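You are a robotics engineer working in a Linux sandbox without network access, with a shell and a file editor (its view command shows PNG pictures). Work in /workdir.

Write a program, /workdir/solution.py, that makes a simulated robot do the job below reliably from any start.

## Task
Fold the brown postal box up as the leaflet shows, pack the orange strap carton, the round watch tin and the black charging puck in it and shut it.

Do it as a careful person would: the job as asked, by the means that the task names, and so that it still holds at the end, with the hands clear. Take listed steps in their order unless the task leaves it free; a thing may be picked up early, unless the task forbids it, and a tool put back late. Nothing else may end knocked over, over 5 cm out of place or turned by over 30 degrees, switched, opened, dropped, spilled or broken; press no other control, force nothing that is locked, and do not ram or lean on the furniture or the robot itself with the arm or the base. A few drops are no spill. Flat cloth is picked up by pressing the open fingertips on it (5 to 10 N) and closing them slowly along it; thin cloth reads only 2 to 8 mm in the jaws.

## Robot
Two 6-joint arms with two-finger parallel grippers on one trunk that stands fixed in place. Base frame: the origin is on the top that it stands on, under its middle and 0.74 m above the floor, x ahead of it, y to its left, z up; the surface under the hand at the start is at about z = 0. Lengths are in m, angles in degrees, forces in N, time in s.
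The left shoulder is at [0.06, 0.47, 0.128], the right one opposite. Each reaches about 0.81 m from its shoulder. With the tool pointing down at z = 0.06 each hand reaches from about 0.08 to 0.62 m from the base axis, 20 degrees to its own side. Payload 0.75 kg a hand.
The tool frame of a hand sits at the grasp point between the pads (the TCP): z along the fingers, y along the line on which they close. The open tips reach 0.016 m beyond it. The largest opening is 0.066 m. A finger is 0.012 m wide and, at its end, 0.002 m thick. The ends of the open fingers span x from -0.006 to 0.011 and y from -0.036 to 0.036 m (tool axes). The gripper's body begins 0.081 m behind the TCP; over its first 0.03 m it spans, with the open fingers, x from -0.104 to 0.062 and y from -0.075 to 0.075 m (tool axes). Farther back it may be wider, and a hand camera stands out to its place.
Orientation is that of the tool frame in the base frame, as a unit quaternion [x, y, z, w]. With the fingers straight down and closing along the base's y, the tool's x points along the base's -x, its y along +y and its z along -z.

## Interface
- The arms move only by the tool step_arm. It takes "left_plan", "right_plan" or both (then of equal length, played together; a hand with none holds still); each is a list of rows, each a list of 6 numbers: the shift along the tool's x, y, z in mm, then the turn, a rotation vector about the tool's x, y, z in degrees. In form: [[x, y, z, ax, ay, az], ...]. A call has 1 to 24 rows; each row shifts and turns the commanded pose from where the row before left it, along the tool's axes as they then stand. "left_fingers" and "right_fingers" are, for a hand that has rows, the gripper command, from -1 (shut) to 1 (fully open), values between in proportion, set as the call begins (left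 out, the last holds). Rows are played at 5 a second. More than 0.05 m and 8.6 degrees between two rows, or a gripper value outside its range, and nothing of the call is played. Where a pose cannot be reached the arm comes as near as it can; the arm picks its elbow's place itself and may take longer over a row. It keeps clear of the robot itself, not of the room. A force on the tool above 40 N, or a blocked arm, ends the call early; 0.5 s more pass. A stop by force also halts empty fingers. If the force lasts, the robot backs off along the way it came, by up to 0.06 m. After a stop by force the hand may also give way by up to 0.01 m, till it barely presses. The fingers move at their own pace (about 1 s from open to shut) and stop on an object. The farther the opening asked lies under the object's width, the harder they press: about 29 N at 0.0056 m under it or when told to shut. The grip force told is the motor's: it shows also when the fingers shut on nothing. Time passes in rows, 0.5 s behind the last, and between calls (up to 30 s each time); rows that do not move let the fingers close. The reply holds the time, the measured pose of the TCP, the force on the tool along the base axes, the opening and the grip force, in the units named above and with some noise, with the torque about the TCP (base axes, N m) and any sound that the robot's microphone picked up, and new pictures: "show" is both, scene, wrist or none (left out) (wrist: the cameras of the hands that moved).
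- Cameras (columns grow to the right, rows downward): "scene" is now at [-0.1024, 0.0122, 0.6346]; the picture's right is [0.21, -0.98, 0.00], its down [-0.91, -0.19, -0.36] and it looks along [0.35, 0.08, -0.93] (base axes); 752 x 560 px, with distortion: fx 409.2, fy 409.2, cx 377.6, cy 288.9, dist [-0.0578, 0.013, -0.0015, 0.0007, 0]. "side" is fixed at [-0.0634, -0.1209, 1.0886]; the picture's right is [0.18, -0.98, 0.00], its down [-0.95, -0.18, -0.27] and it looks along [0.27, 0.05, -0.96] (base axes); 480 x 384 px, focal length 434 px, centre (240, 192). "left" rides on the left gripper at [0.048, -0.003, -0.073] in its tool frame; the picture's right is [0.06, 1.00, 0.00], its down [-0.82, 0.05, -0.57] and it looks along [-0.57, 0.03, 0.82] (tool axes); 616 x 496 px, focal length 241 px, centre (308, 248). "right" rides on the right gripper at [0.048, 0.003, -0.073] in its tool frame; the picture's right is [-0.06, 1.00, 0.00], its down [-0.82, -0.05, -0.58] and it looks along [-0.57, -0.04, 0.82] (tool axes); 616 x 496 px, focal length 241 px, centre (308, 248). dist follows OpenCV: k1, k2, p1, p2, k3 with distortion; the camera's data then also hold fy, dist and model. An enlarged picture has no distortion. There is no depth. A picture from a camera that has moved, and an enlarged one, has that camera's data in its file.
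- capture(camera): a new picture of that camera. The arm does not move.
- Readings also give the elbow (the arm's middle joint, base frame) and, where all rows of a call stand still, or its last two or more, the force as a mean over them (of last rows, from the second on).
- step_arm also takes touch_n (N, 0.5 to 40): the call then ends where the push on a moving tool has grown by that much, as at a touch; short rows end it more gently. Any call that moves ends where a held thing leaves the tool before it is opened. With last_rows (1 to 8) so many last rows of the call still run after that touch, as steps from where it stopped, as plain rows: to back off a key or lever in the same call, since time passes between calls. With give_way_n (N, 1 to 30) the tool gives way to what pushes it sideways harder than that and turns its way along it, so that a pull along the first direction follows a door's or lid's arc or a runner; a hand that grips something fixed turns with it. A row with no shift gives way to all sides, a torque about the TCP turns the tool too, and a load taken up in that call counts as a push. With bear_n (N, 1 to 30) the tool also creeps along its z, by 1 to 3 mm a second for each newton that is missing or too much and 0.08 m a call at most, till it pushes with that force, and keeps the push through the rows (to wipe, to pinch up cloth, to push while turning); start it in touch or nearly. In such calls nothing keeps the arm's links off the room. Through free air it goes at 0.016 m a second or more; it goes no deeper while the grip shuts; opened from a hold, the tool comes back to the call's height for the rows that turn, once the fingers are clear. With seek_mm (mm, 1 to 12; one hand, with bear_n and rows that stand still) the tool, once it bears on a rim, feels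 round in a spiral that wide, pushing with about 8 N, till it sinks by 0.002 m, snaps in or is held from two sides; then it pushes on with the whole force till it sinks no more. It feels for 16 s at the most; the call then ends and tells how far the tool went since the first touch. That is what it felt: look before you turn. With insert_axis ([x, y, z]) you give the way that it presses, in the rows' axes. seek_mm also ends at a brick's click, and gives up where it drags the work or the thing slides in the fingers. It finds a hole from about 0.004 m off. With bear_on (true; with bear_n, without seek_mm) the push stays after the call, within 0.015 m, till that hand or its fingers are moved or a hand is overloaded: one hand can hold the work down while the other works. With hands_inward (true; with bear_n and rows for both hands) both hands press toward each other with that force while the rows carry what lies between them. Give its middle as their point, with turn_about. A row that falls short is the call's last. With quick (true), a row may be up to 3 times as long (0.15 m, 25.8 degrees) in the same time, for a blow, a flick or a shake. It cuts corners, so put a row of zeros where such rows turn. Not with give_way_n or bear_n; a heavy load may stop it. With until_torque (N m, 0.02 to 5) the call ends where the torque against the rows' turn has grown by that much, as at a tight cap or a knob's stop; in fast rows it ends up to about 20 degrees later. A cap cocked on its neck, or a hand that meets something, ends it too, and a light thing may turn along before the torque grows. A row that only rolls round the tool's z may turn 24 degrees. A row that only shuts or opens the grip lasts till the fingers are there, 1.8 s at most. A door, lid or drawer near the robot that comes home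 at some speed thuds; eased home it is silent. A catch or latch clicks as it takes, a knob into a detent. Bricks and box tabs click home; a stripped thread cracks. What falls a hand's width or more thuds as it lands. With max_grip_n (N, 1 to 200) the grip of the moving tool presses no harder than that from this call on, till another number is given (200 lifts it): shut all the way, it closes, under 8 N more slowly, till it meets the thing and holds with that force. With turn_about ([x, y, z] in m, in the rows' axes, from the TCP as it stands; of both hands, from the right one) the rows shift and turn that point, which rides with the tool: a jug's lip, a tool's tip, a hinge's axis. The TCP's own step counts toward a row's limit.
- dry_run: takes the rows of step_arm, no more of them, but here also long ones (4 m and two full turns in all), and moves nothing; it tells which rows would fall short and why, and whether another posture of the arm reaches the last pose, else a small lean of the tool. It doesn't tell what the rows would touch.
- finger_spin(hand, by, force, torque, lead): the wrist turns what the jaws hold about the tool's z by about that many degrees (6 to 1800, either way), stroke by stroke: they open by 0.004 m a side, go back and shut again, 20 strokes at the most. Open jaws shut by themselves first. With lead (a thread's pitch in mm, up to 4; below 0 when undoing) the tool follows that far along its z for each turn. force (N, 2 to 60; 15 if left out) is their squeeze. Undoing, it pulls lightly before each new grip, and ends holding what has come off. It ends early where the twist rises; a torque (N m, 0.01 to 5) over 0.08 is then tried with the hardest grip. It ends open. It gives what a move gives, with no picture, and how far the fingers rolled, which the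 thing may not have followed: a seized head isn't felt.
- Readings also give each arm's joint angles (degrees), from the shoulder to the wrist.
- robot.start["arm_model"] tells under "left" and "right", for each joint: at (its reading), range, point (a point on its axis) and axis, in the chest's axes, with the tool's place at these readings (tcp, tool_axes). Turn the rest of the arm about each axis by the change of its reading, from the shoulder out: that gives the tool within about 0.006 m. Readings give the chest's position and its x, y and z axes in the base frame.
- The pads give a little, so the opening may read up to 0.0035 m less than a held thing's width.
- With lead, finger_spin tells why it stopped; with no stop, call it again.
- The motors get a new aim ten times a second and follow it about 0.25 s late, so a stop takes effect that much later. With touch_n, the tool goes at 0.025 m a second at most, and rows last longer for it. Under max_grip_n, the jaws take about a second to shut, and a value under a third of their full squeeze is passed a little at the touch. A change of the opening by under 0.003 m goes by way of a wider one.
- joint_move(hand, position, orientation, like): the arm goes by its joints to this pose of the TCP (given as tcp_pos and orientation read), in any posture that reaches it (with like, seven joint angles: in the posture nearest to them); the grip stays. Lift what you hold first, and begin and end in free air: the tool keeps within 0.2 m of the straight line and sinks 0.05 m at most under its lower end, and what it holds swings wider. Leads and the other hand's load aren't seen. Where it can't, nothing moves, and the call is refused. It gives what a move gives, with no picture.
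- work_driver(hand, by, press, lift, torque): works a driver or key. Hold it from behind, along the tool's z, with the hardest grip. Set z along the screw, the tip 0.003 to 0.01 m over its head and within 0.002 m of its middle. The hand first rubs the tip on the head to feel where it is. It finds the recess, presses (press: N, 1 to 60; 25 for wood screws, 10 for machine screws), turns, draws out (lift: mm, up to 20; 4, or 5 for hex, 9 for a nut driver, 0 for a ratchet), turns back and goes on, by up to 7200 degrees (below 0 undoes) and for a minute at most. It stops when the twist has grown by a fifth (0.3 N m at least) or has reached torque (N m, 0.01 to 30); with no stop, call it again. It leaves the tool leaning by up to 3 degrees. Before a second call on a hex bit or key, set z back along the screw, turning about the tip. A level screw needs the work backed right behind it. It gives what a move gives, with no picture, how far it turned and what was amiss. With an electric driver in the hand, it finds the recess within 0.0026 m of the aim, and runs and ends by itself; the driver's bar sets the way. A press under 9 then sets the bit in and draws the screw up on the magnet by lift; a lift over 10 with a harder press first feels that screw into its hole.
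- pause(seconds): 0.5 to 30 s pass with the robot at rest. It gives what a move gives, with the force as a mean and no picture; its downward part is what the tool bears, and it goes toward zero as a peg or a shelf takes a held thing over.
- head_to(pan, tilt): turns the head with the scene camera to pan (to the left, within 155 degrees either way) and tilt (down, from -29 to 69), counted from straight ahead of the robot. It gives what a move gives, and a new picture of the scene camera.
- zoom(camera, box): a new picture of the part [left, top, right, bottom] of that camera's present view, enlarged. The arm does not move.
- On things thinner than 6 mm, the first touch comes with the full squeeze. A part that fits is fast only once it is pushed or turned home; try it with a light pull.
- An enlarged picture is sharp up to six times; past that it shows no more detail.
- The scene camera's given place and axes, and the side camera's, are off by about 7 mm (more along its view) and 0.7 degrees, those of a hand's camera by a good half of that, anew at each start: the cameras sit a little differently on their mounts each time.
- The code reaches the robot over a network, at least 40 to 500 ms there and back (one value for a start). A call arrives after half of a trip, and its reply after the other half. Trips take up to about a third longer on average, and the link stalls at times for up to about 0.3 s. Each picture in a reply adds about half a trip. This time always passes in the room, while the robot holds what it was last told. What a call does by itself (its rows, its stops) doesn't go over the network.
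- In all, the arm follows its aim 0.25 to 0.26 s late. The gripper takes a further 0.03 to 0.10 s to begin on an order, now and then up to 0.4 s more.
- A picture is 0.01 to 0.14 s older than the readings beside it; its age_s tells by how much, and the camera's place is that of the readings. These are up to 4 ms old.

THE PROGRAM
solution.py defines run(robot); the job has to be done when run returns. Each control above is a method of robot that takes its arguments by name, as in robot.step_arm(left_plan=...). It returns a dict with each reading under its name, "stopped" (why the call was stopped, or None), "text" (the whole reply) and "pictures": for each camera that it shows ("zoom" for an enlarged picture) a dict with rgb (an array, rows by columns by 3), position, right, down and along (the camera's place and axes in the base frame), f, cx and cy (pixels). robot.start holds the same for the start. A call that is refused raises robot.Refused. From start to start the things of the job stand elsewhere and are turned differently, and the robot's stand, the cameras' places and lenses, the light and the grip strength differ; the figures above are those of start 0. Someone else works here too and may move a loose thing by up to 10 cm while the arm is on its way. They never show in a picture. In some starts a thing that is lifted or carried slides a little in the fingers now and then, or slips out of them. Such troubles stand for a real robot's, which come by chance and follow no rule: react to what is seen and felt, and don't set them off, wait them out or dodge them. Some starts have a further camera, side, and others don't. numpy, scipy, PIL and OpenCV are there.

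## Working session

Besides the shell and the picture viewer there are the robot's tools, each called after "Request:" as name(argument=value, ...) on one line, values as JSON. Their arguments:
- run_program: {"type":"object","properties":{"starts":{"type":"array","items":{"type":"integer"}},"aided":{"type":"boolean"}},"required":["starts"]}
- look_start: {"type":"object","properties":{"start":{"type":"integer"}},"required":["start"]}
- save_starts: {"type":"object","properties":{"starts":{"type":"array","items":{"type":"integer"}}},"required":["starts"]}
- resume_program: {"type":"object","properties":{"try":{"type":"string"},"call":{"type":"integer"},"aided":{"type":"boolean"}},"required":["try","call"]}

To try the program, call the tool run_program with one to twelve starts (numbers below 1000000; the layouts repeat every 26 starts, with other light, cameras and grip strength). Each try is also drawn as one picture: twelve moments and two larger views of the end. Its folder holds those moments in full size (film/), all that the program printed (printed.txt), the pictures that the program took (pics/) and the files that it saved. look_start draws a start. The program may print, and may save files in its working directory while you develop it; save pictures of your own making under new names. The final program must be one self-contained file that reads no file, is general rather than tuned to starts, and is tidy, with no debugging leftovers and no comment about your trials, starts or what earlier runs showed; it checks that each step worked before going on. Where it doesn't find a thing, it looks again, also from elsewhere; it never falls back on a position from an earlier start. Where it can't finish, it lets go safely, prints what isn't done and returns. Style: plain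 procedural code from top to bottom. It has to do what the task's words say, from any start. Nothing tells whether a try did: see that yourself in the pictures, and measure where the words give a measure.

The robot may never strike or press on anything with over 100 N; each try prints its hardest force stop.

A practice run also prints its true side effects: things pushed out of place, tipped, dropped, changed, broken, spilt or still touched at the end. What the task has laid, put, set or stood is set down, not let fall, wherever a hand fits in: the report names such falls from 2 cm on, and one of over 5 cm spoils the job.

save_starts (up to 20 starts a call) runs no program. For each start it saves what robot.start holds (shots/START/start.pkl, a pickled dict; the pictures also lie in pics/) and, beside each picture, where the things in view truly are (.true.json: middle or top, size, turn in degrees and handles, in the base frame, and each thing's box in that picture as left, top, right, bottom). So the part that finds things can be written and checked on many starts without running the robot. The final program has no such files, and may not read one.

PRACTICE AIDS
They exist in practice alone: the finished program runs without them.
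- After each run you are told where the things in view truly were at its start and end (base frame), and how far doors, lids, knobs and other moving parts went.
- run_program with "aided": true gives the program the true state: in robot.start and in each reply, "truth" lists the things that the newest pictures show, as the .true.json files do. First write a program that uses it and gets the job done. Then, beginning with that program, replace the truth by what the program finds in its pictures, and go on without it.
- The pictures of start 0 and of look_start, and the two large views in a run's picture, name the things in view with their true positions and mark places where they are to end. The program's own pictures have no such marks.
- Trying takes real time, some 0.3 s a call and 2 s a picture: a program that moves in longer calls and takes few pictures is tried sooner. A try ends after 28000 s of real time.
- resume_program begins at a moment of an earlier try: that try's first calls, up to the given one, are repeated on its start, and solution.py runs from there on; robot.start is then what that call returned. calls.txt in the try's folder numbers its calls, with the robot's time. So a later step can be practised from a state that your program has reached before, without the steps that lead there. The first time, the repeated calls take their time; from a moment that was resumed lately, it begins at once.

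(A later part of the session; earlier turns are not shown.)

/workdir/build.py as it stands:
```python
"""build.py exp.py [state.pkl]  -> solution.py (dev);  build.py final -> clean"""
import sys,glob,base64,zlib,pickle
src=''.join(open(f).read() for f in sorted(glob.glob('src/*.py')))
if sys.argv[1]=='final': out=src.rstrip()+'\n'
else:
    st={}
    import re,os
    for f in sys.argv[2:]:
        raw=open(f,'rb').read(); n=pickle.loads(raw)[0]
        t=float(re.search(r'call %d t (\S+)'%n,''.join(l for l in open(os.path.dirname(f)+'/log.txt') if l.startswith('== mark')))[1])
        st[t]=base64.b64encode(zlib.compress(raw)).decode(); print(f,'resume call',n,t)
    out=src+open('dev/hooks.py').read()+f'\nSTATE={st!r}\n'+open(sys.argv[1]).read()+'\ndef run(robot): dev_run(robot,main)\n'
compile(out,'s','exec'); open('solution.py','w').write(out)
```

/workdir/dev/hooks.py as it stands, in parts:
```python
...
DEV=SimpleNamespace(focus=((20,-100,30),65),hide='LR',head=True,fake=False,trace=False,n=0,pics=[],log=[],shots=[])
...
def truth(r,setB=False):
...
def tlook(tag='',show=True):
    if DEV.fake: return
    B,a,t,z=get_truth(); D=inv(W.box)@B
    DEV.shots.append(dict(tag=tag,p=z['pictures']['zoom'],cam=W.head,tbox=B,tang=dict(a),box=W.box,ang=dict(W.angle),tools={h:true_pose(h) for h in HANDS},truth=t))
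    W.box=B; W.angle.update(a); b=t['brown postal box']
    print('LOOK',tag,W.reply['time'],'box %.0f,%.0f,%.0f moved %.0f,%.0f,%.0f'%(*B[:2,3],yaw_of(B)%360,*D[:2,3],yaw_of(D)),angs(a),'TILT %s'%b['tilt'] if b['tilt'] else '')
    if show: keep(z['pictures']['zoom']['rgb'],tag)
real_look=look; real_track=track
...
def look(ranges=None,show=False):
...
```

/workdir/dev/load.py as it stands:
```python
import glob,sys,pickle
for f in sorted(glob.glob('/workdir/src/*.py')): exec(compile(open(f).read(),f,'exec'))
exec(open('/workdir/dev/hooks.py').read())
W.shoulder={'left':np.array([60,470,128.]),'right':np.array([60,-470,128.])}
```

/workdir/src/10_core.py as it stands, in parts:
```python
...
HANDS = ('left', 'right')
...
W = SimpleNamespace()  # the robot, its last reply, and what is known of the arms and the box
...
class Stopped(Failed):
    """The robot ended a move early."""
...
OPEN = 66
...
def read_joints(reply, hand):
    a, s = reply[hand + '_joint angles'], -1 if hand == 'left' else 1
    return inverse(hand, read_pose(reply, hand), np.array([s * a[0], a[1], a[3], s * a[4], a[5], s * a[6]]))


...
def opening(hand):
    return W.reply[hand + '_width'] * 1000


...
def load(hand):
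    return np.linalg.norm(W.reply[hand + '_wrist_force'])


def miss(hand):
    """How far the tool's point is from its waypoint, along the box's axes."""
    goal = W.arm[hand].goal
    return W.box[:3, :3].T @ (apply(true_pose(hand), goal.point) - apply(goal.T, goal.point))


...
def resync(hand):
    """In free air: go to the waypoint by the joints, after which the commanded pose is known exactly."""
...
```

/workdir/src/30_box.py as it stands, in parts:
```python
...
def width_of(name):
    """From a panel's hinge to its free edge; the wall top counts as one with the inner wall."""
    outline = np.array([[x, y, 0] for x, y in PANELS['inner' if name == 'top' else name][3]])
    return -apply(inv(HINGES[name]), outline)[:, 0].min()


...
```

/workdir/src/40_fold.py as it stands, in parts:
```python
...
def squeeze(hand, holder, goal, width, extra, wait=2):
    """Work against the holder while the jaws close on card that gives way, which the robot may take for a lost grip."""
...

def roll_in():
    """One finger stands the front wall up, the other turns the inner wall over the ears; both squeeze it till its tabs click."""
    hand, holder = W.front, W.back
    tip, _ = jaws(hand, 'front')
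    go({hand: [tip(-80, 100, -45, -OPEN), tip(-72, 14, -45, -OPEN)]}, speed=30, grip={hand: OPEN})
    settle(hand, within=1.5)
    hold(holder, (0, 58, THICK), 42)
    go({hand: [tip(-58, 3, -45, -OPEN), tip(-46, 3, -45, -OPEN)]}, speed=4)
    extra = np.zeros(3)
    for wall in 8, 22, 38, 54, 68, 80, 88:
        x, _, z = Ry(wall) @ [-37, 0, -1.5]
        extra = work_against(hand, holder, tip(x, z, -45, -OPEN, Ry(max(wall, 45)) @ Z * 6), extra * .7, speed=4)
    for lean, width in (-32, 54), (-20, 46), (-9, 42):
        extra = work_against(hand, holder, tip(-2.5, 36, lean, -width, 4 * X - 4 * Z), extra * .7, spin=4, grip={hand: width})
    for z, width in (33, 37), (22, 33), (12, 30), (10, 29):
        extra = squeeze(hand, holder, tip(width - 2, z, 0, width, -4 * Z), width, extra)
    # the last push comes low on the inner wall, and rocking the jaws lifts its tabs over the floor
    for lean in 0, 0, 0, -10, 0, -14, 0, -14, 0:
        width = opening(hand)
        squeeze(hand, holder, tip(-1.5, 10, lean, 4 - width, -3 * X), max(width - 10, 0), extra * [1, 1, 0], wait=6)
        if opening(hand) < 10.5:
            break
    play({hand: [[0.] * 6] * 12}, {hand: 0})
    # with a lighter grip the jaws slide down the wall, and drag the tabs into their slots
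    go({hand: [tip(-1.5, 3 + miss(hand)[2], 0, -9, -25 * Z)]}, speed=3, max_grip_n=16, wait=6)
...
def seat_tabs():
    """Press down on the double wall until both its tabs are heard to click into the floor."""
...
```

View /workdir/runs/072_start124/sheet.jpg

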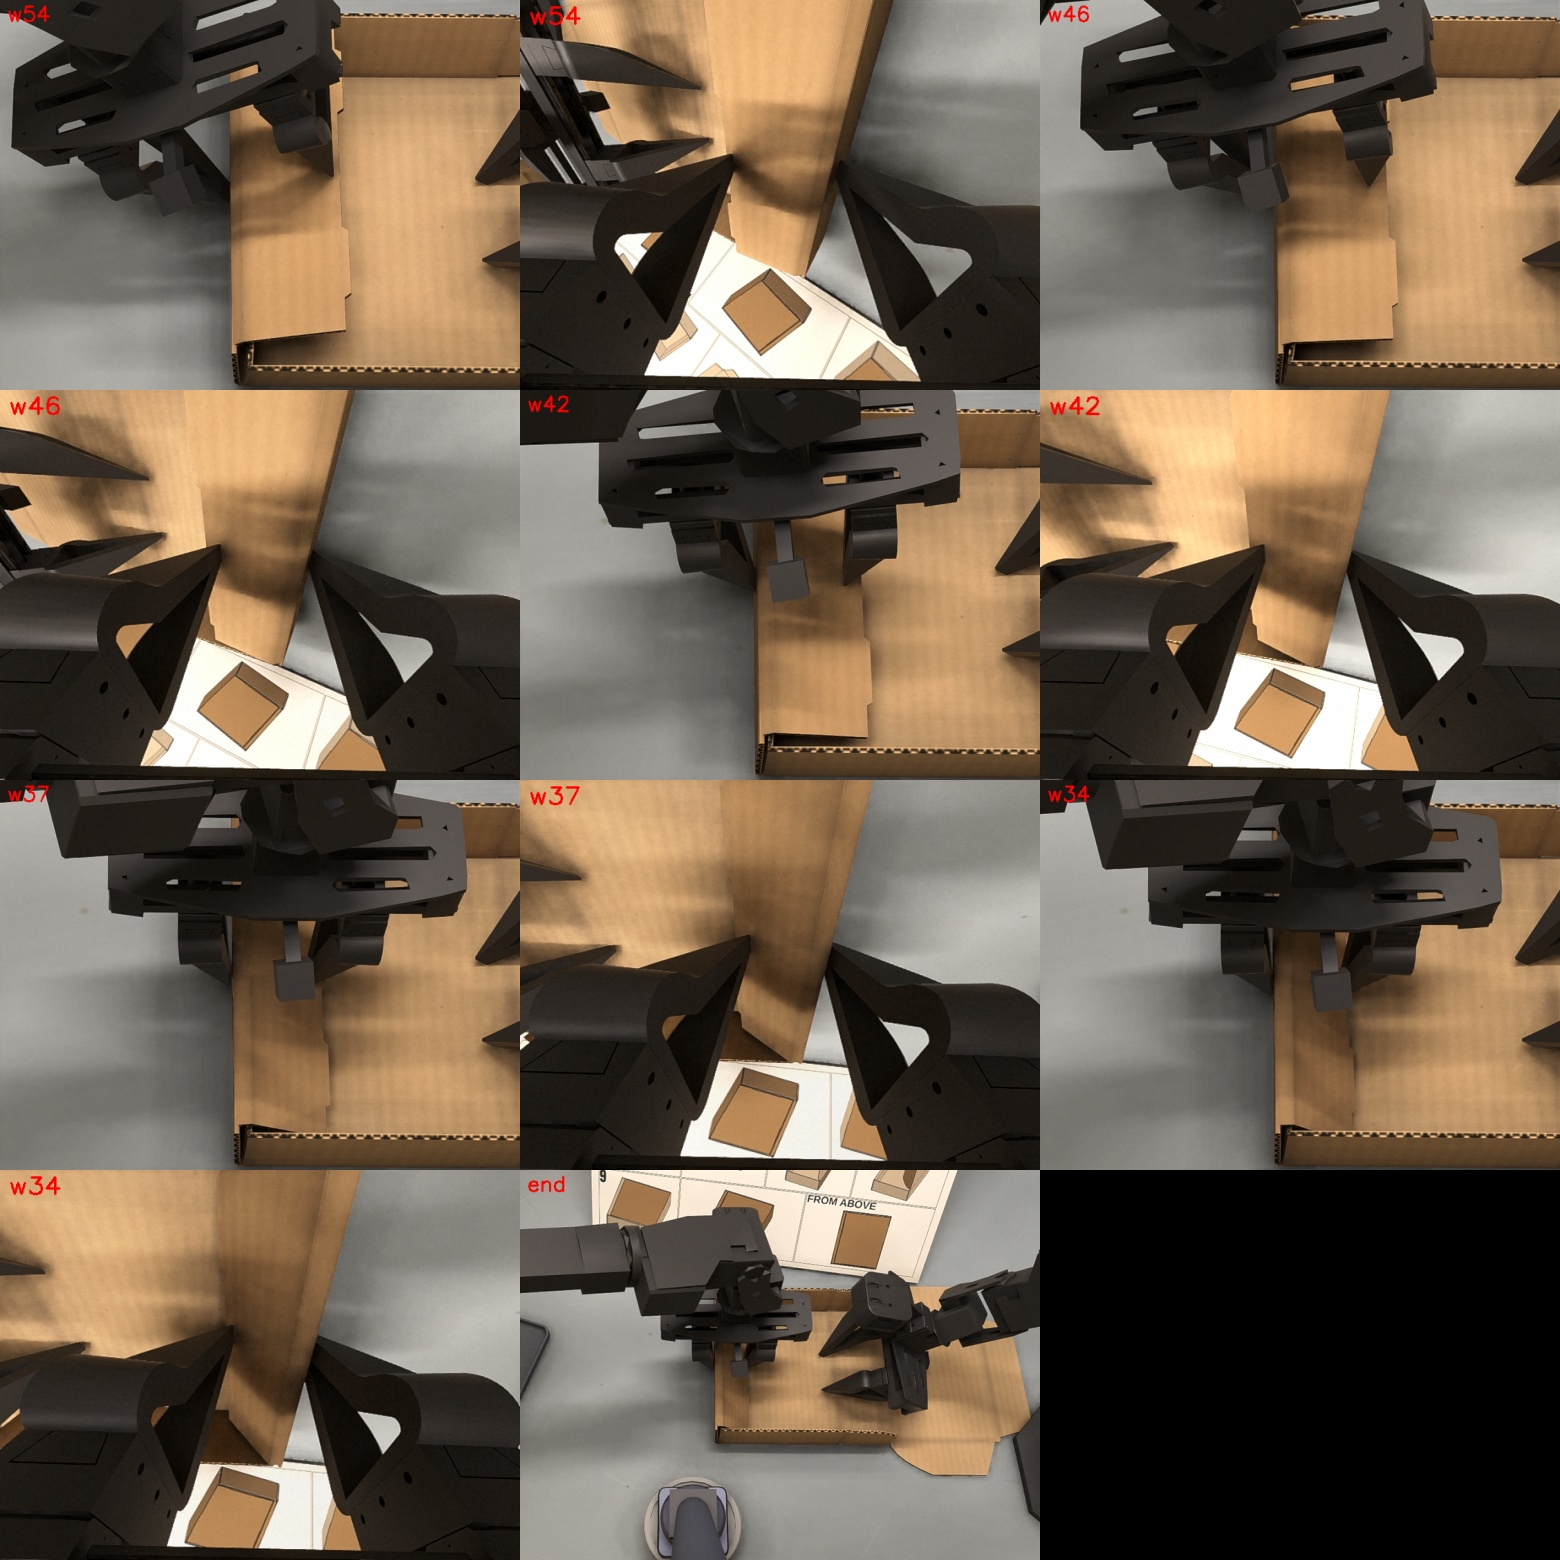

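```bash
cd /workdir && python3 - <<'E'
exec(open('/workdir/dev/load.py').read())
L=pickle.load(open('runs/071_start124/log.pkl','rb'))
for e in L:
    if e['n'] in (234,235,274,275):
        print(e['n'],[l for l in e['r']['text'].split('\n') if not l.startswith(('right_','chest','head'))])
print(width_of('inner'),width_of('top'))
E
sed -n '/^def play/,/^def shifted/p' src/*.py | head -150; grep -n "def set_grip" -A12 src/*.py
```

```text
234 ['time: 532.4', 'left_tcp_pos: [0.1903, -0.0442, 0.06]', 'left_orientation: [0.023, 0.984, -0.174, 0.003]', 'left_wrist_force: [-1.7, 10.3, 2.4]', 'left_torque: [-0.13, -0.01, -0.05]', 'left_width: 0.046', 'left_finger_force: 0.5', 'left_joint angles: [73.6, 27.1, 0.0, 86.6, 7.8, 47.2, 66.6]', 'left_elbow: [0.113, 0.288, 0.368]', "left joints allow a turn about the tool's z of: [240.0, -100.0]", "right joints allow a turn about the tool's z of: [300.0, -40.0]"]
235 ['time: 534.5', 'left_tcp_pos: [0.1885, -0.0432, 0.0535]', 'left_orientation: [0.025, 0.997, -0.074, 0.003]', 'left_wrist_force: [-2.7, 16.5, -0.1]', 'left_torque: [0.02, -0.1, -0.07]', 'left_width: 0.049', 'left_finger_force: 16.7', 'left_joint angles: [75.1, 33.6, 0.0, 74.6, 2.4, 63.6, 71.4]', 'left_elbow: [0.1149, 0.262, 0.3451]', "left joints allow a turn about the tool's z of: [240.0, -100.0]", "right joints allow a turn about the tool's z of: [300.0, -40.0]"]
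274 ['time: 623.8', 'left_tcp_pos: [0.1892, -0.0394, 0.0413]', 'left_orientation: [0.022, 1.0, -0.001, 0.005]', 'left_wrist_force: [0.7, -1.4, 7.0]', 'left_mean force: [0.48, -0.82, 12.11]', 'left_torque: [0.0, 0.08, -0.04]', 'left_width: 0.0343', 'left_finger_force: 3.2', 'left_joint angles: [76.0, 39.2, 0.0, 66.6, -0.5, 73.9, 73.5]', 'left_elbow: [0.1169, 0.241, 0.323]', "left joints allow a turn about the tool's z of: [240.0, -100.0]", "right joints allow a turn about the tool's z of: [300.0, -40.0]"]
275 ['time: 626.1', 'left_tcp_pos: [0.1888, -0.0366, 0.0242]', 'left_orientation: [0.022, 1.0, 0.003, 0.004]', 'left_wrist_force: [0.6, -3.7, -0.2]', 'left_mean force: [0.44, -1.34, 6.67]', 'left_torque: [0.08, 0.08, -0.01]', 'left_width: 0.0452', 'left_finger_force: 0.2', 'left_joint angles: [75.9, 40.1, 0.0, 68.3, -0.5, 71.8, 73.5]', 'left_elbow: [0.118, 0.238, 0.3191]', "left joints allow a turn about the tool's z of: [240.0, -100.0]", "right joints allow a turn about the tool's z of: [300.0, -40.0]", 'stopped in row 6 (left hand): the held thing left the tool; the commanded pose is now the measured one']
45.80000000000001 52.60000000000001
def play(rows, grip=None, exact=True, **options):
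    fingers = {hand + '_fingers': float(2 * width / OPEN - 1) for hand, width in (grip or {}).items()}
    for i in range(0, max(map(len, rows.values())), 24):
        W.reply = W.robot.step_arm(**{hand + '_plan': plan[i:i + 24] for hand, plan in rows.items()}, **fingers, **options)
        W.clicks += (W.reply.get('heard') or '').count('click')
        if W.reply['stopped'] or exact and 'out of reach' in W.reply['text']:
            # a stop drops both hands' commands to where they are, and then the arms sink a little
            for hand in HANDS if W.reply['stopped'] else rows:
                q = read_joints(W.reply, hand)
                take_up(hand, forward(hand, q - .4 * SAG * weight_torques(*chain(hand, q))))
            raise Stopped('the arm was ' + (W.reply['stopped'] or 'out of reach'))


def set_grip(hand, width):
    rows = 1 + int(abs(width - opening(hand)) / 15)
    play({hand: [[0.] * 6] * rows}, {hand: width})


def load(hand):
    return np.linalg.norm(W.reply[hand + '_wrist_force'])


def miss(hand):
    """How far the tool's point is from its waypoint, along the box's axes."""
    goal = W.arm[hand].goal
    return W.box[:3, :3].T @ (apply(true_pose(hand), goal.point) - apply(goal.T, goal.point))


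def settle(*hands, within=1.):
    """In free air: nudge the joints until the tools are at their waypoints."""
    for _ in range(4):
        off = [hand for hand in hands if np.linalg.norm(miss(hand)) > within]
        if not off:
            return
        for hand in off:
            arm = W.arm[hand]
            short = arm.q - read_joints(W.reply, hand)
            way = np.where(abs(short) > .04, np.sign(short), arm.way)
            arm.bias = np.clip(arm.bias + short * np.where(way * arm.way > .99, .8, .3), -.6, .6)
            arm.way = way
        go({hand: [W.arm[hand].goal] for hand in off}, wait=1)


def take_up(hand, command):
    """Begin anew from a known command."""
    arm = W.arm[hand]
    arm.command, arm.q, arm.way = command, read_joints(W.reply, hand), np.zeros(6)
    arm.goal = SimpleNamespace(T=true_pose(hand), point=TIP, force=np.zeros(3))


def resync(hand):
    """In free air: go to the waypoint by the joints, after which the commanded pose is known exactly."""
    arm = W.arm[hand]
    arm.command = forward(hand, arm.q)
    W.reply = W.robot.joint_move(hand=hand, position=(arm.command[:3, 3] / 1000).tolist(),
                                 orientation=Rotation.from_matrix(arm.command[:3, :3]).as_quat().tolist())
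    arm.bias, arm.way = np.zeros(6), np.zeros(6)


def home(hand):
    side = 1 if hand == 'left' else -1
    return at([230, 400 * side, 230], aim(-45 * side, 0), frame=np.eye(4))


def wake(robot):
    """Read the arms' data, and take both hands up and out of the head camera's way."""
    W.robot, W.reply, W.arm, W.shoulder, W.clicks = robot, robot.start, {}, {}, 0
    for hand in HANDS:
        W.shoulder[hand] = (np.array(robot.start['arm_model'][hand]['point'][1]) + robot.start['chest position']) * 1000
        W.arm[hand] = SimpleNamespace(offset=np.zeros(6), bias=np.zeros(6), mount=None)
        take_up(hand, read_pose(robot.start, hand))
    back = {hand: min(0, 230 - W.arm[hand].goal.T[0, 3]) for hand in HANDS}
    go({hand: [shifted(hand, [back[hand], 0, 20]), home(hand)] for hand in HANDS}, speed=30)
    for hand in HANDS:
        resync(hand)


# ---------------------------------------------------------------- cameras

def camera_pose(picture):
    u, _, v = np.linalg.svd(np.stack([picture['right'], picture['down'], picture['along']], 1))
    return pose(np.array(picture['position']) * 1000, u @ v)


def pixels(picture, points):
    """Pixels of points that are given in the camera's frame."""
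    depth = np.maximum(points[..., 2], 1)
    x, y = points[..., 0] / depth, points[..., 1] / depth
    if picture.get('dist') is not None:
        k1, k2, p1, p2, k3 = picture['dist']
        r = np.minimum(x * x + y * y, 3)
        gain = 1 + r * (k1 + r * (k2 + r * k3))
        x, y = x * gain + 2 * p1 * x * y + p2 * (r + 2 * x * x), y * gain + p1 * (r + 2 * y * y) + 2 * p2 * x * y
    return np.stack([picture['cx'] + picture['f'] * x, picture['cy'] + picture['f'] * y], -1)


def sample(image, uv):
    return map_coordinates(image, [uv[..., 1], uv[..., 0]], order=1, mode='nearest')


def in_view(picture, points, margin=5):
    uv, (height, width) = pixels(picture, points), picture['rgb'].shape[:2]
    return (points[..., 2] > 25) & (uv.min(-1) > margin) & (uv[..., 0] < width - margin) & (uv[..., 1] < height - margin)


def edge_normals(picture, T, points, along, outward):
    """Pixels of points on edges, and there the edges' outward normals in the picture."""
    uv = pixels(picture, apply(T, points))
    tangent = pixels(picture, apply(T, points + along * .5)) - uv
    normal = tangent[:, ::-1] * [1, -1] / (np.linalg.norm(tangent, axis=1)[:, None] + 1e-9)
    return uv, normal * np.sign((normal * (pixels(picture, apply(T, points + outward * .5)) - uv)).sum(1))[:, None]


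def strongest(steps, slope, allowed, least):
    """For each row of slopes the place of its best peak, and whether there is one."""
    score = slope * allowed * np.exp(-.5 * (steps / steps[-1] / 1.2) ** 2)
    i, k = np.arange(len(score)), np.clip(score.argmax(1), 1, len(steps) - 2)
    before, peak, after = slope[i, k - 1], slope[i, k], slope[i, k + 1]
    place = steps[k] + .25 * (before - after) / np.minimum(before - 2 * peak + after, -1e-6)
    return place, (score[i, k] > least) & (peak >= before) & (peak >= after)


def top_view(picture, camera, xs, ys, height):
    """The picture laid onto the level plane at that height; rows run along x, columns along y."""
    grid = np.stack([*np.meshgrid(xs, ys, indexing='ij'), np.full((len(xs), len(ys)), height)], -1)
    uv = pixels(picture, apply(inv(camera), grid)).astype(np.float32)
    return cv2.remap(picture['rgb'], uv[..., 0], uv[..., 1], cv2.INTER_LINEAR).astype(np.float32)


# ---------------------------------------------------------------- the flat blank, and calibration on it

HALF_OUTLINE = [
    [(0, -172.3), (30.2, -172.3), (31.7, -175.3), (64, -175.3), (65.5, -172.3), (80.6, -172.3), (84, -126.5), (84, -119.7)],
    [(89.7, -127.9), (122.6, -127.9), (132.6, -108.2), (132.6, -68.3)], [(134.3, -68.3), (134.3, 68.3)],
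    [(132.5, 68.3), (132.5, 104.4), (122.5, 124), (89.7, 124)],
    [(88, 128.3), (93, 131.5), (100, 138), (108, 147.5), (115, 158), (121.6, 170.2), (121.6, 230.1), (82, 244.6),
     (82, 252.6), (77, 252.6), (65.1, 291.6), (0, 291.6)]]
SLOT = [(29.3, -67.1), (29.3, -62.4), (66, -62.4), (66, -67.1), (29.3, -67.1)]
FINGER_EDGES = [(8.7, 16), (-1.6, 16), (-6.7, -14)]  # x, z round the end of a finger's inner face
THICK = 3


def points_along(line, gap):
    """Points on a polyline, away from its corners, and its direction at each."""
    points, along = [], []
    for a, b in zip(np.array(line, float), np.array(line[1:], float)):
        length = np.linalg.norm(b - a)
        count = int(max(1, (length - 3) // gap)) if length >= 7 else 0
        points += [a + (b - a) / length * (1.5 + (k + .5) / count * (length - 3)) for k in range(count)]
        along += [(b - a) / length] * count
src/10_core.py:249:def set_grip(hand, width):
src/10_core.py-250-    rows = 1 + int(abs(width - opening(hand)) / 15)
src/10_core.py-251-    play({hand: [[0.] * 6] * rows}, {hand: width})
src/10_core.py-252-
src/10_core.py-253-
src/10_core.py-254-def load(hand):
src/10_core.py-255-    return np.linalg.norm(W.reply[hand + '_wrist_force'])
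src/10_core.py-256-
src/10_core.py-257-
src/10_core.py-258-def miss(hand):
src/10_core.py-259-    """How far the tool's point is from its waypoint, along the box's axes."""
src/10_core.py-260-    goal = W.arm[hand].goal
src/10_core.py-261-    return W.box[:3, :3].T @ (apply(true_pose(hand), goal.point) - apply(goal.T, goal.point))
```

```bash
cd /workdir && python3 - <<'E'
exec(open('/workdir/dev/load.py').read())
import glob
L=pickle.load(open('runs/071_start124/log.pkl','rb'))
for e in L:
    if 58<=e['n']<=68:
        r=e['r']; print(e['n'],r['time'],r['right_width'],r['right_finger_force'],r['right_wrist_force'],r['stopped'])
# all 'held thing' stops: width before/after
for d in sorted(glob.glob('runs/06[3-9]_*')+glob.glob('runs/071_*')):
    try: L=pickle.load(open(d+'/log.pkl','rb'))
    except Exception: continue
    o=[]
    for a,b in zip(L,L[1:]):
        s=b['r']['stopped']
        if s and 'held' in s:
            h='left' if 'left hand' in s else 'right'
            o.append('%d:%.0f>%.0f'%(b['n'],a['r'][h+'_width']*1000,b['r'][h+'_width']*1000))
    if o: print(d[5:],*o)
E
python3 - <<'E'
import pickle,glob
M={}
for f in glob.glob('/workdir/runs/071_*/marg.pkl'):
    for k,v in pickle.load(open(f,'rb')).items(): M.setdefault(k,[]).append(round(float(v)))
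for k,v in sorted(M.items()): print(k,sorted(v))
E
```

```text
58 111.3 0.0542 6.3 [0.4, -5.6, 23.3] None
59 112.5 0.0542 6.3 [0.4, -5.3, 24.9] None
60 114.2 0.05 6.2 [2.9, -2.5, 23.4] None
61 115.8 0.0485 6.2 [1.7, -3.7, 23.2] None
62 118.8 0.0455 12.0 [12.3, 8.7, 24.3] None
63 122.0 0.0452 8.7 [11.6, 7.1, 27.4] None
64 123.9 0.0452 6.0 [11.0, 3.0, 27.5] None
65 129.5 0.045 4.3 [11.1, -1.4, 30.2] None
66 130.9 0.045 3.6 [9.1, 0.2, 30.3] None
67 133.0 0.0323 0.0 [-0.3, 3.5, -0.6] stopped in row 6 (right hand): the held thing left the tool; the commanded pose is now the measured one
68 134.8 0.0323 0.1 [-0.7, 0.6, -5.4] None
063_start53 238:30>29
063_start57 236:20>10
063_start58 240:37>36 242:34>30 246:21>14 278:30>20 280:20>22
063_start60 278:37>35 280:33>33 284:19>10
063_start63 174:42>38
063_start65 239:21>14
063_start66 277:21>14
065_start55 223:37>36 225:32>31 227:35>29
065_start64 233:21>14
065_start67 274:36>33 279:20>10
065_start68 247:22>12
065_start71 63:45>32 237:21>14
065_start72 244:20>13
065_start74 265:30>20 267:21>13
065_start76 292:29>19 294:20>20
065_start83 235:29>23 236:23>19 238:20>13
065_start84 149:50>44 249:29>19 251:19>21
068_start114 216:37>33 220:32>35 221:35>24 222:24>25 223:25>25 225:22>12 253:33>33 256:27>21 258:21>8 284:37>33
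071_start114 224:20>13
071_start124 67:45>32 275:34>45 314:34>30 316:31>29
071_start125 228:29>23 230:18>22
071_start127 226:37>36
071_start128 238:21>11
071_start58 236:29>20 238:20>10
curl_top:999 < <lambda>:1440 lim2 [7, 8, 9, 9, 9]
curl_top:999 < <lambda>:1440 lim5 [5, 7, 8, 8]
pry_up:865 < lift_edge:1434 sing [11, 12, 14]
pry_up:869 < lift_edge:1434 sing [11, 12, 14]
pry_up:870 < lift_edge:1434 sing [12, 12, 14]
pry_up:871 < lift_edge:1434 sing [13, 14]
twist_ear:935 < step:1420 lim2 [2, 6, 7, 7, 7, 7, 8]
twist_ear:936 < step:1420 lim2 [2, 6, 7, 7, 7, 7, 8]
twist_flap:1111 < <lambda>:1466 lim5 [2, 4, 4, 5, 6, 6, 8]
twist_flap:1112 < <lambda>:1466 lim5 [2, 4, 4, 5, 6, 6, 8]
```

```bash
cd /workdir && python3 - <<'E'
import pickle,glob
f=sorted(glob.glob('shots/*/start.pkl'))[0]
s=pickle.load(open(f,'rb')); print(s['arm_model']['left']['range'])
E
sed -n '/^def next_row/,/^def play/p' src/10_core.py; python3 - <<'E'
exec(open('/workdir/dev/load.py').read())
import glob
for d in sorted(glob.glob('runs/06[35]_*')+glob.glob('runs/071_*')):
    try: L=pickle.load(open(d+'/log.pkl','rb'))
    except Exception: continue
    q=np.array([[e['arm'][h]['q'] for h in HANDS] for e in L]).reshape(-1,6)
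    qr=np.array([[read_joints(e['r'],h) for h in HANDS] for e in L]).reshape(-1,6)
    print(d[5:],'cmd max j2 %.0f j5 %.0f min j5 %.0f | read j2 %.0f j5 %.0f | j4 %.0f j6 %.0f'%(q[:,1].max(),q[:,4].max(),q[:,4].min(),qr[:,1].max(),qr[:,4].max(),abs(q[:,3]).max(),abs(q[:,5]).max()))
E
```

```text
[[-175.0, 175.0], [-104.0, 70.0], [0.0, 0.0], [2.0, 178.0], [-175.0, 175.0], [-105.0, 126.0], [-175.0, 175.0]]
def next_row(hand, goal):
    """The row that takes the tool to the goal: the command leads by the joints' sag, friction and spring."""
    arm = W.arm[hand]
    q = inverse(hand, goal.T, arm.q + arm.offset) - arm.offset
    arm.way = np.clip(arm.way + (q - arm.q) / .1, -1, 1)
    arm.q, arm.goal = q, goal
    T, points, axes = chain(hand, q)
    weight = weight_torques(T, points, axes)
    push = np.cross(axes, apply(T, goal.point) - points) @ goal.force / 1000
    free = np.clip(1 + goal.force[2] / 15, 0, 1)
    lead = free * (arm.bias + (FRICTION + LOAD_FRICTION * abs(weight)) * arm.way) - SAG * weight + np.degrees(push / STIFFNESS)
    aimed = q + lead
    aimed[4] = np.clip(aimed[4], *WRIST_RANGE)
    command = forward(hand, aimed)
    change = inv(arm.command) @ command
    arm.command = command
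    row = np.r_[change[:3, 3], rotvec(change[:3, :3])]
    parts = int(max(np.linalg.norm(row[:3]) / 48, np.linalg.norm(row[3:]) / 8.4)) + 1
    return row, parts


def split_row(row, parts):
    step = turn(row[3:] / parts)
    return [[float(v) for v in np.r_[np.linalg.matrix_power(step.T, k) @ row[:3], row[3:]] / parts] for k in range(parts)]


def go(paths, speed=20, spin=6, grip=None, wait=0, **options):
    """Take each hand through its waypoints, all together, at most speed mm and spin degrees a row."""
    rows = {hand: [] for hand in paths}
    for i in range(max(map(len, paths.values()))):
        legs = {hand: (W.arm[hand].goal, path[min(i, len(path) - 1)]) for hand, path in paths.items()}
        count = int(np.ceil(max(max(np.linalg.norm(apply(a.T, b.point) - apply(b.T, b.point)) / speed,
                                    np.linalg.norm(rotvec(a.T[:3, :3].T @ b.T[:3, :3])) / spin,
                                    np.linalg.norm(a.force - b.force) / 3, 1) for a, b in legs.values())))
        ease = [count - .3] if i == max(map(len, paths.values())) - 1 and speed > 8 else []
        for k in [*range(1, count), *ease, count]:
            steps = {hand: next_row(hand, between(a, b, k / count)) for hand, (a, b) in legs.items()}
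            parts = max(parts for _, parts in steps.values())
            for hand, (row, _) in steps.items():
                rows[hand] += split_row(row, parts)
    play({hand: plan + [[0.] * 6] * wait for hand, plan in rows.items()}, grip, **options)


def play(rows, grip=None, exact=True, **options):
063_start52 cmd max j2 62 j5 121 min j5 7 | read j2 62 j5 121 | j4 113 j6 159
063_start53 cmd max j2 63 j5 119 min j5 3 | read j2 63 j5 119 | j4 114 j6 159
063_start56 cmd max j2 63 j5 120 min j5 9 | read j2 62 j5 120 | j4 107 j6 158
063_start57 cmd max j2 63 j5 121 min j5 4 | read j2 63 j5 122 | j4 122 j6 159
063_start58 cmd max j2 64 j5 121 min j5 9 | read j2 65 j5 121 | j4 106 j6 161
063_start59 cmd max j2 62 j5 121 min j5 8 | read j2 62 j5 121 | j4 111 j6 161
063_start60 cmd max j2 63 j5 120 min j5 9 | read j2 63 j5 120 | j4 108 j6 161
063_start61 cmd max j2 65 j5 121 min j5 9 | read j2 66 j5 121 | j4 109 j6 164
063_start62 cmd max j2 63 j5 124 min j5 8 | read j2 62 j5 124 | j4 118 j6 164
063_start63 cmd max j2 63 j5 120 min j5 6 | read j2 63 j5 120 | j4 114 j6 169
063_start65 cmd max j2 61 j5 122 min j5 11 | read j2 61 j5 121 | j4 113 j6 163
063_start66 cmd max j2 62 j5 121 min j5 10 | read j2 61 j5 121 | j4 106 j6 162
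065_start54 cmd max j2 64 j5 118 min j5 5 | read j2 64 j5 118 | j4 122 j6 162
065_start55 cmd max j2 63 j5 120 min j5 8 | read j2 63 j5 120 | j4 113 j6 163
065_start64 cmd max j2 63 j5 123 min j5 8 | read j2 63 j5 123 | j4 114 j6 161
065_start67 cmd max j2 64 j5 119 min j5 4 | read j2 64 j5 118 | j4 114 j6 162
065_start68 cmd max j2 65 j5 122 min j5 5 | read j2 66 j5 122 | j4 114 j6 162
065_start69 cmd max j2 68 j5 123 min j5 6 | read j2 66 j5 123 | j4 118 j6 163
065_start71 cmd max j2 62 j5 121 min j5 7 | read j2 61 j5 120 | j4 109 j6 160
065_start72 cmd max j2 61 j5 123 min j5 10 | read j2 61 j5 123 | j4 112 j6 161
065_start74 cmd max j2 65 j5 120 min j5 4 | read j2 64 j5 119 | j4 117 j6 161
065_start76 cmd max j2 65 j5 120 min j5 5 | read j2 65 j5 120 | j4 116 j6 161
065_start83 cmd max j2 61 j5 121 min j5 3 | read j2 61 j5 122 | j4 122 j6 159
065_start84 cmd max j2 64 j5 121 min j5 5 | read j2 63 j5 121 | j4 117 j6 162
071_start114 cmd max j2 63 j5 124 min j5 15 | read j2 62 j5 124 | j4 106 j6 163
071_start124 cmd max j2 62 j5 118 min j5 14 | read j2 62 j5 118 | j4 106 j6 154
071_start125 cmd max j2 63 j5 122 min j5 14 | read j2 63 j5 122 | j4 106 j6 163
071_start126 cmd max j2 60 j5 120 min j5 14 | read j2 60 j5 120 | j4 106 j6 162
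071_start127 cmd max j2 63 j5 122 min j5 16 | read j2 63 j5 122 | j4 109 j6 162
071_start128 cmd max j2 64 j5 120 min j5 12 | read j2 63 j5 120 | j4 106 j6 161
071_start58 cmd max j2 63 j5 121 min j5 14 | read j2 64 j5 121 | j4 105 j6 161
071_start67 cmd max j2 68 j5 121 min j5 11 | read j2 65 j5 120 | j4 105 j6 162
```

```bash
cd /workdir && cp -r src bak/src_071 && python3 - <<'E'
p='src/40_fold.py'; s=open(p).read()
old=s[s.index("    for lean, width in (-32, 54), (-20, 46), (-9, 42):"):s.index("    # the last push comes low on the inner wall")]
new='''    for _ in range(4):
        extra, down = turn_down(hand, holder, tip, extra)
        if down:
            break
        # the fingertip has slid off the inner wall, which stands edgewise in the jaws: take it over the wall again
        extra = work_against(hand, holder, tip(-2.5, 34, 0, -OPEN, 4 * X), np.zeros(3), speed=6, grip={hand: OPEN}, wait=2)
        extra = work_against(hand, holder, tip(x, z, -45, -OPEN, 6 * X), extra * .7, spin=6)
    else:
        raise Stopped('the inner wall jammed in the jaws')
'''
s=s.replace(old,new)
s=s.replace('''def roll_in():
''','''def turn_down(hand, holder, tip, extra):
    """Bring the inner fingertip down on the inner wall's face; returns the extra push, and whether the jaws could follow."""
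    for lean, width in (-32, 52), (-20, 44), (-9, 40):
        extra = work_against(hand, holder, tip(-2.5, 36, lean, -width, 4 * X - 4 * Z), extra * .7, spin=4, grip={hand: width})
        if opening(hand) > width + 4:
            return extra, False
    for z, width in (33, 36), (22, 32), (12, 28.5), (10, 28.5):
        extra = squeeze(hand, holder, tip(width - 2, z, 0, width, -4 * Z), width, extra)
        if opening(hand) > width + 5:
            return extra, False
    return extra, True


def roll_in():
''')
open(p,'w').write(s)
E
cat > exp.py <<'E'
def main(robot):
    DEV.aided=True
    resync(W.front); W.angle['inner']=22
    real_look({'front': (0, 60), 'top': (0, 85)})
    global work_against, turn_down
    wa=work_against
    def work_against(hand,holder,goal,extra,**o):
        r=wa(hand,holder,goal,extra,**o)
        if DEV.n>232:
            z=W.robot.capture(camera=hand)
            print('  c',DEV.n,'w %.0f g %.0f'%(opening(hand),W.reply[hand+'_finger_force']),'miss',miss(hand),truth(z))
        return r
    td=turn_down; n=[0]
    def turn_down(hand,holder,tip,extra):
        n[0]+=1
        if n[0]==1:
            for lean,width in (-32,58),(-20,56),(-9,56),(-9,42):
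                extra = work_against(hand, holder, tip(-2.5, 36, lean, -width, 4 * X - 4 * Z), extra * .7, spin=4, grip={hand: width})
            print('forced',opening(hand)); return extra,False
        r=td(hand,holder,tip,extra); print('turn_down',r[1]); return r
    roll_in(); look({'front': (0, 92)}); tlook('after'); seat_tabs(); tlook('seated')
E
python3 build.py exp.py st/071_start124_219/state.pkl; grep -n "class Stopped" -A3 src/*.py
```

```text
st/071_start124_219/state.pkl resume call 219 503.6
src/10_core.py:25:class Stopped(Failed):
src/10_core.py-26-    """The robot ended a move early."""
src/10_core.py-27-
src/10_core.py-28-
```

Request:
resume_program(try="071_start124", call=219, aided=true)

```text
start 124: the program ran to its end; ended at 630 s after 94 calls; force stops 0; side effects: none; picture: runs/073_start124/film.png
truly, at the start (base frame, m): brown postal box middle [0.187, -0.013, 0.002], turned -179.0 degrees; orange strap carton middle [0.147, 0.282, 0.013], turned 74.0 degrees; brown postal box inside top [0.188, -0.015, 0.003], turned -179.0 degrees; round watch tin middle [0.075, 0.307, 0.014], turned 71.0 degrees; black charging puck middle [0.215, 0.259, 0.013], turned 71.0 degrees; brown postal box left side middle [0.298, -0.011, 0.002], turned to 0.0 degrees (shut 90.0, open 0.0); postal box leaflet middle [0.434, -0.097, 0.133], turned -100.0 degrees; brown postal box left front ear middle [0.297, 0.086, 0.002], turned to -0.0 degrees (shut 90.0, open 0.0); brown postal box left back ear middle [0.299, -0.107, 0.002], turned to 0.0 degrees (shut 90.0, open 0.0); brown postal box front wall middle [0.186, 0.083, 0.002], turned to -0.0 degrees (shut 90.0, open 0.0); brown postal box wall top middle [0.186, 0.11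, 0.002], turned to -0.0 degrees (shut 90.0, open 0.0); brown postal box back wall middle [0.189, -0.109, 0.002], turned to -0.0 degrees (shut 90.0, open 0.0); brown postal box inner wall middle [0.185, 0.137, 0.002], turned to 0.0 degrees (shut 90.0, open 0.0); brown postal box right side middle [0.077, -0.014, 0.002], turned to 0.0 degrees (shut 90.0, open 0.0); brown postal box left lid wing middle [0.29, -0.201, 0.002], turned to 0.0 degrees (shut 90.0, open 0.0); brown postal box right front ear middle [0.076, 0.083, 0.002], turned to -0.0 degrees (shut 90.0, open 0.0)
truly, at the end (base frame, m): brown postal box middle [0.185, -0.102, 0.002], turned 179.0 degrees; orange strap carton middle [0.147, 0.282, 0.013], turned 74.0 degrees; brown postal box inside top [0.185, -0.103, 0.003], turned 179.0 degrees; round watch tin middle [0.075, 0.307, 0.014], turned 71.0 degrees; black charging puck middle [0.215, 0.259, 0.013], turned 71.0 degrees; brown postal box lid flap middle [0.181, -0.374, 0.002], turned to 0.4 degrees (shut 90.0, open 0.0); brown postal box left lid wing middle [0.282, -0.293, 0.002], turned to 0.3 degrees (shut 90.0, open 0.0); brown postal box lid middle [0.182, -0.288, 0.002], turned to -0.0 degrees (shut 90.0, open 0.0); goods tray middle [0.147, 0.282, 0.006], turned 71.0 degrees; brown postal box left back ear middle [0.271, -0.198, 0.025], turned to -0.8 degrees (shut 90.0, open 0.0); brown postal box right lid wing middle [0.082, -0.289, 0.002], turned to 0.3 degrees (shut 90.0, open 0.0); brown postal box back wall middle [0.183, -0.197, 0.002], turned to 0.0 degrees (shut 90.0, open 0.0); brown postal box right back ear middle [0.096, -0.195, 0.025], turned to -0.9 degrees (shut 90.0, open 0.0); brown postal box left side middle [0.272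, -0.103, 0.026], turned to 89.1 degrees (shut 90.0, open 0.0); brown postal box right side middle [0.098, -0.1, 0.026], turned to 89.1 degrees (shut 90.0, open 0.0); postal box leaflet middle [0.437, -0.097, 0.133], turned -99.0 degrees
truly, parts that move: brown postal box left side turns from 90 (shut) to 0 (open) degrees: 0 at the start, 0 to 89.2 on the way, 89.1 at the end; brown postal box left front ear turns from 90 (shut) to 0 (open) degrees: -0 at the start, -0 to 95.8 on the way, 89.6 at the end; brown postal box left back ear turns from 90 (shut) to 0 (open) degrees: 0 at the start, -0.9 to 0 on the way, -0.8 at the end; brown postal box front wall turns from 90 (shut) to 0 (open) degrees: -0 at the start, -0 to 90.3 on the way, 89.4 at the end; brown postal box wall top turns from 90 (shut) to 0 (open) degrees: -0 at the start, -0 to 90.9 on the way, 88.1 at the end; brown postal box back wall turns from 90 (shut) to 0 (open) degrees: -0 at the start, -0.6 to 2.1 on the way, 0 at the end; brown postal box inner wall turns from 90 (shut) to 0 (open) degrees: 0 at the start, 0 to 108.5 on the way, 91.1 at the end; brown postal box right side turns from 90 (shut) to 0 (open) degrees: 0 at the start, 0 to 89.2 on the way, 89.1 at the end
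LOOK seated 623.1 box 189,-101,179 moved -0,1,-0 L=89 R=89
```

```bash
cd /workdir && cat runs/073_start124/log.txt | cut -c1-200
```

```text
> roll_in call 221
  c 234 w 58 g 0 miss [-0.3 -1.5 -2.4] dbox 0,0,0 L=81 R=80 Lf=91 Rf=94 F=86 T=46 I=35
  c 236 w 57 g 2 miss [-0.7 -3.  -4.7] dbox 0,0,0 L=81 R=80 Lf=88 Rf=88 F=82 T=47 I=33
  c 238 w 57 g 2 miss [-0.7 -2.  -4.3] dbox 0,0,0 L=81 R=80 Lf=88 Rf=90 F=84 T=47 I=32
  c 240 w 48 g 20 miss [-0.7 -2.7 -4.7] dbox 0,0,0 L=81 R=81 Lf=87 Rf=87 F=78 T=42 I=49
forced 48.0
  c 242 w 66 g 0 miss [-0.5  0.5  0.8] dbox 0,0,0 L=81 R=80 Lf=94 Rf=94 F=89 T=42 I=33
  c 244 w 66 g 0 miss [1.2 1.5 1.2] dbox 0,0,0 L=81 R=80 Lf=96 Rf=96 F=90 T=42 I=33
  c 246 w 52 g 0 miss [ 0.6 -1.3 -3.1] dbox 0,0,0 L=81 R=81 Lf=91 Rf=91 F=87 T=47 I=38
  c 248 w 44 g 0 miss [0.4 0.9 0.6] dbox 0,0,0 L=83 R=83 Lf=96 Rf=96 F=90 T=52 I=42
  c 250 w 40 g 0 miss [0.5 1.  0.4] dbox 0,0,0 L=85 R=85 Lf=94 Rf=94 F=90 T=56 I=52
  c 252 w 36 g 0 miss [ 0.1 -2.7 -1.7] dbox 0,0,0 L=88 R=88 Lf=89 Rf=89 F=87 T=76 I=55
  c 254 w 32 g 1 miss [ 0.7 -0.5 -1.6] dbox 0,0,0 L=89 R=89 Lf=89 Rf=89 F=88 T=85 I=59
  c 256 w 29 g 1 miss [ 0.3 -1.2 -1.9] dbox 0,0,0 L=89 R=89 Lf=90 Rf=90 F=88 T=90 I=66
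  c 258 w 29 g 1 miss [-0.1 -0.1 -3.8] dbox 0,0,0 L=89 R=89 Lf=90 Rf=90 F=88 T=91 I=65
turn_down True
  c 260 w 21 g 8 miss [-0.1 -2.  -3.2] dbox 0,0,0 L=89 R=89 Lf=90 Rf=90 F=89 T=84 I=81
  c 262 w 14 g 8 miss [-0.2 -1.7 -2.9] dbox 0,0,0 L=88 R=88 Lf=90 Rf=90 F=89 T=71 I=103
  c 264 w 8 g 15 miss [-0.2 -0.5 -3.3] dbox 0,0,0 L=88 R=88 Lf=90 Rf=90 F=90 T=72 I=108
LOOK t591 188,-100,179 mv 1,0,0 sh 0.76 F=90 | err 1,-1,0.1 | true  
LOOK after 591.3 box 189,-101,179 moved -1,1,-0 L=89 R=89 
> seat_tabs call 288
   HEARD click, click call 294
LOOK t623 188,-100,179 mv 0,-1,0 sh 0.71  | err 0,-1,0.0 | true  
LOOK seated 623.1 box 189,-101,179 moved -0,1,-0 L=89 R=89 
```

```bash
cd /workdir && python3 build.py final && cp solution.py bak/solution_final_2.py && python3 -m pyflakes solution.py 2>/dev/null; wc -l solution.py; awk 'length>130' solution.py | wc -l; sed -n '/^def turn_down/,/^def seat_tabs/p' solution.py; python3 dev/dry.py 2>&1 | tail -5
```

```text
1520 solution.py
0
def turn_down(hand, holder, tip, extra):
    """Bring the inner fingertip down on the inner wall's face; returns the extra push, and whether the jaws could follow."""
    for lean, width in (-32, 52), (-20, 44), (-9, 40):
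        extra = work_against(hand, holder, tip(-2.5, 36, lean, -width, 4 * X - 4 * Z), extra * .7, spin=4, grip={hand: width})
        if opening(hand) > width + 4:
            return extra, False
    for z, width in (33, 36), (22, 32), (12, 28.5), (10, 28.5):
        extra = squeeze(hand, holder, tip(width - 2, z, 0, width, -4 * Z), width, extra)
        if opening(hand) > width + 5:
            return extra, False
    return extra, True


def roll_in():
    """One finger stands the front wall up, the other turns the inner wall over the ears; both squeeze it till its tabs click."""
    hand, holder = W.front, W.back
    tip, _ = jaws(hand, 'front')
    go({hand: [tip(-80, 100, -45, -OPEN), tip(-72, 14, -45, -OPEN)]}, speed=30, grip={hand: OPEN})
    settle(hand, within=1.5)
    hold(holder, (0, 58, THICK), 42)
    go({hand: [tip(-58, 3, -45, -OPEN), tip(-46, 3, -45, -OPEN)]}, speed=4)
    extra = np.zeros(3)
    for wall in 8, 22, 38, 54, 68, 80, 88:
        x, _, z = Ry(wall) @ [-37, 0, -1.5]
        extra = work_against(hand, holder, tip(x, z, -45, -OPEN, Ry(max(wall, 45)) @ Z * 6), extra * .7, speed=4)
    for _ in range(4):
        extra, down = turn_down(hand, holder, tip, extra)
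        if down:
            break
        # the fingertip has slid off the inner wall, which stands edgewise in the jaws: take it over the wall again
        extra = work_against(hand, holder, tip(-2.5, 34, 0, -OPEN, 4 * X), np.zeros(3), speed=6, grip={hand: OPEN}, wait=2)
        extra = work_against(hand, holder, tip(x, z, -45, -OPEN, 6 * X), extra * .7, spin=6)
    else:
        raise Stopped('the inner wall jammed in the jaws')
    # the last push comes low on the inner wall, and rocking the jaws lifts its tabs over the floor
    for lean in 0, 0, 0, -10, 0, -14, 0, -14, 0:
        width = opening(hand)
        squeeze(hand, holder, tip(-1.5, 10, lean, 4 - width, -3 * X), max(width - 10, 0), extra * [1, 1, 0], wait=6)
        if opening(hand) < 10.5:
            break
    play({hand: [[0.] * 6] * 12}, {hand: 0})
    # with a lighter grip the jaws slide down the wall, and drag the tabs into their slots
    go({hand: [tip(-1.5, 3 + miss(hand)[2], 0, -9, -25 * Z)]}, speed=3, max_grip_n=16, wait=6)
    go({hand: [tip(-1.5, 10, 0, -9)]}, speed=3, max_grip_n=200)
    go({hand: [tip(8.3, 10, 0, 10)]}, grip={hand: 56}, wait=4)
    rest(hand)
    lift_off(holder)
    W.angle.update({(name, side): 89 for name in ('side', 'front ear') for side in (-1, 1)}, top=80, inner=100)


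def seat_tabs():
Traceback (most recent call last):
  File "/workdir/dev/dry.py", line 6, in <module>
    n,d=pickle.load(open(sys.argv[1],'rb')); vars(W).update(d)
                         ~~~~~~~~^^^
IndexError: list index out of range
```

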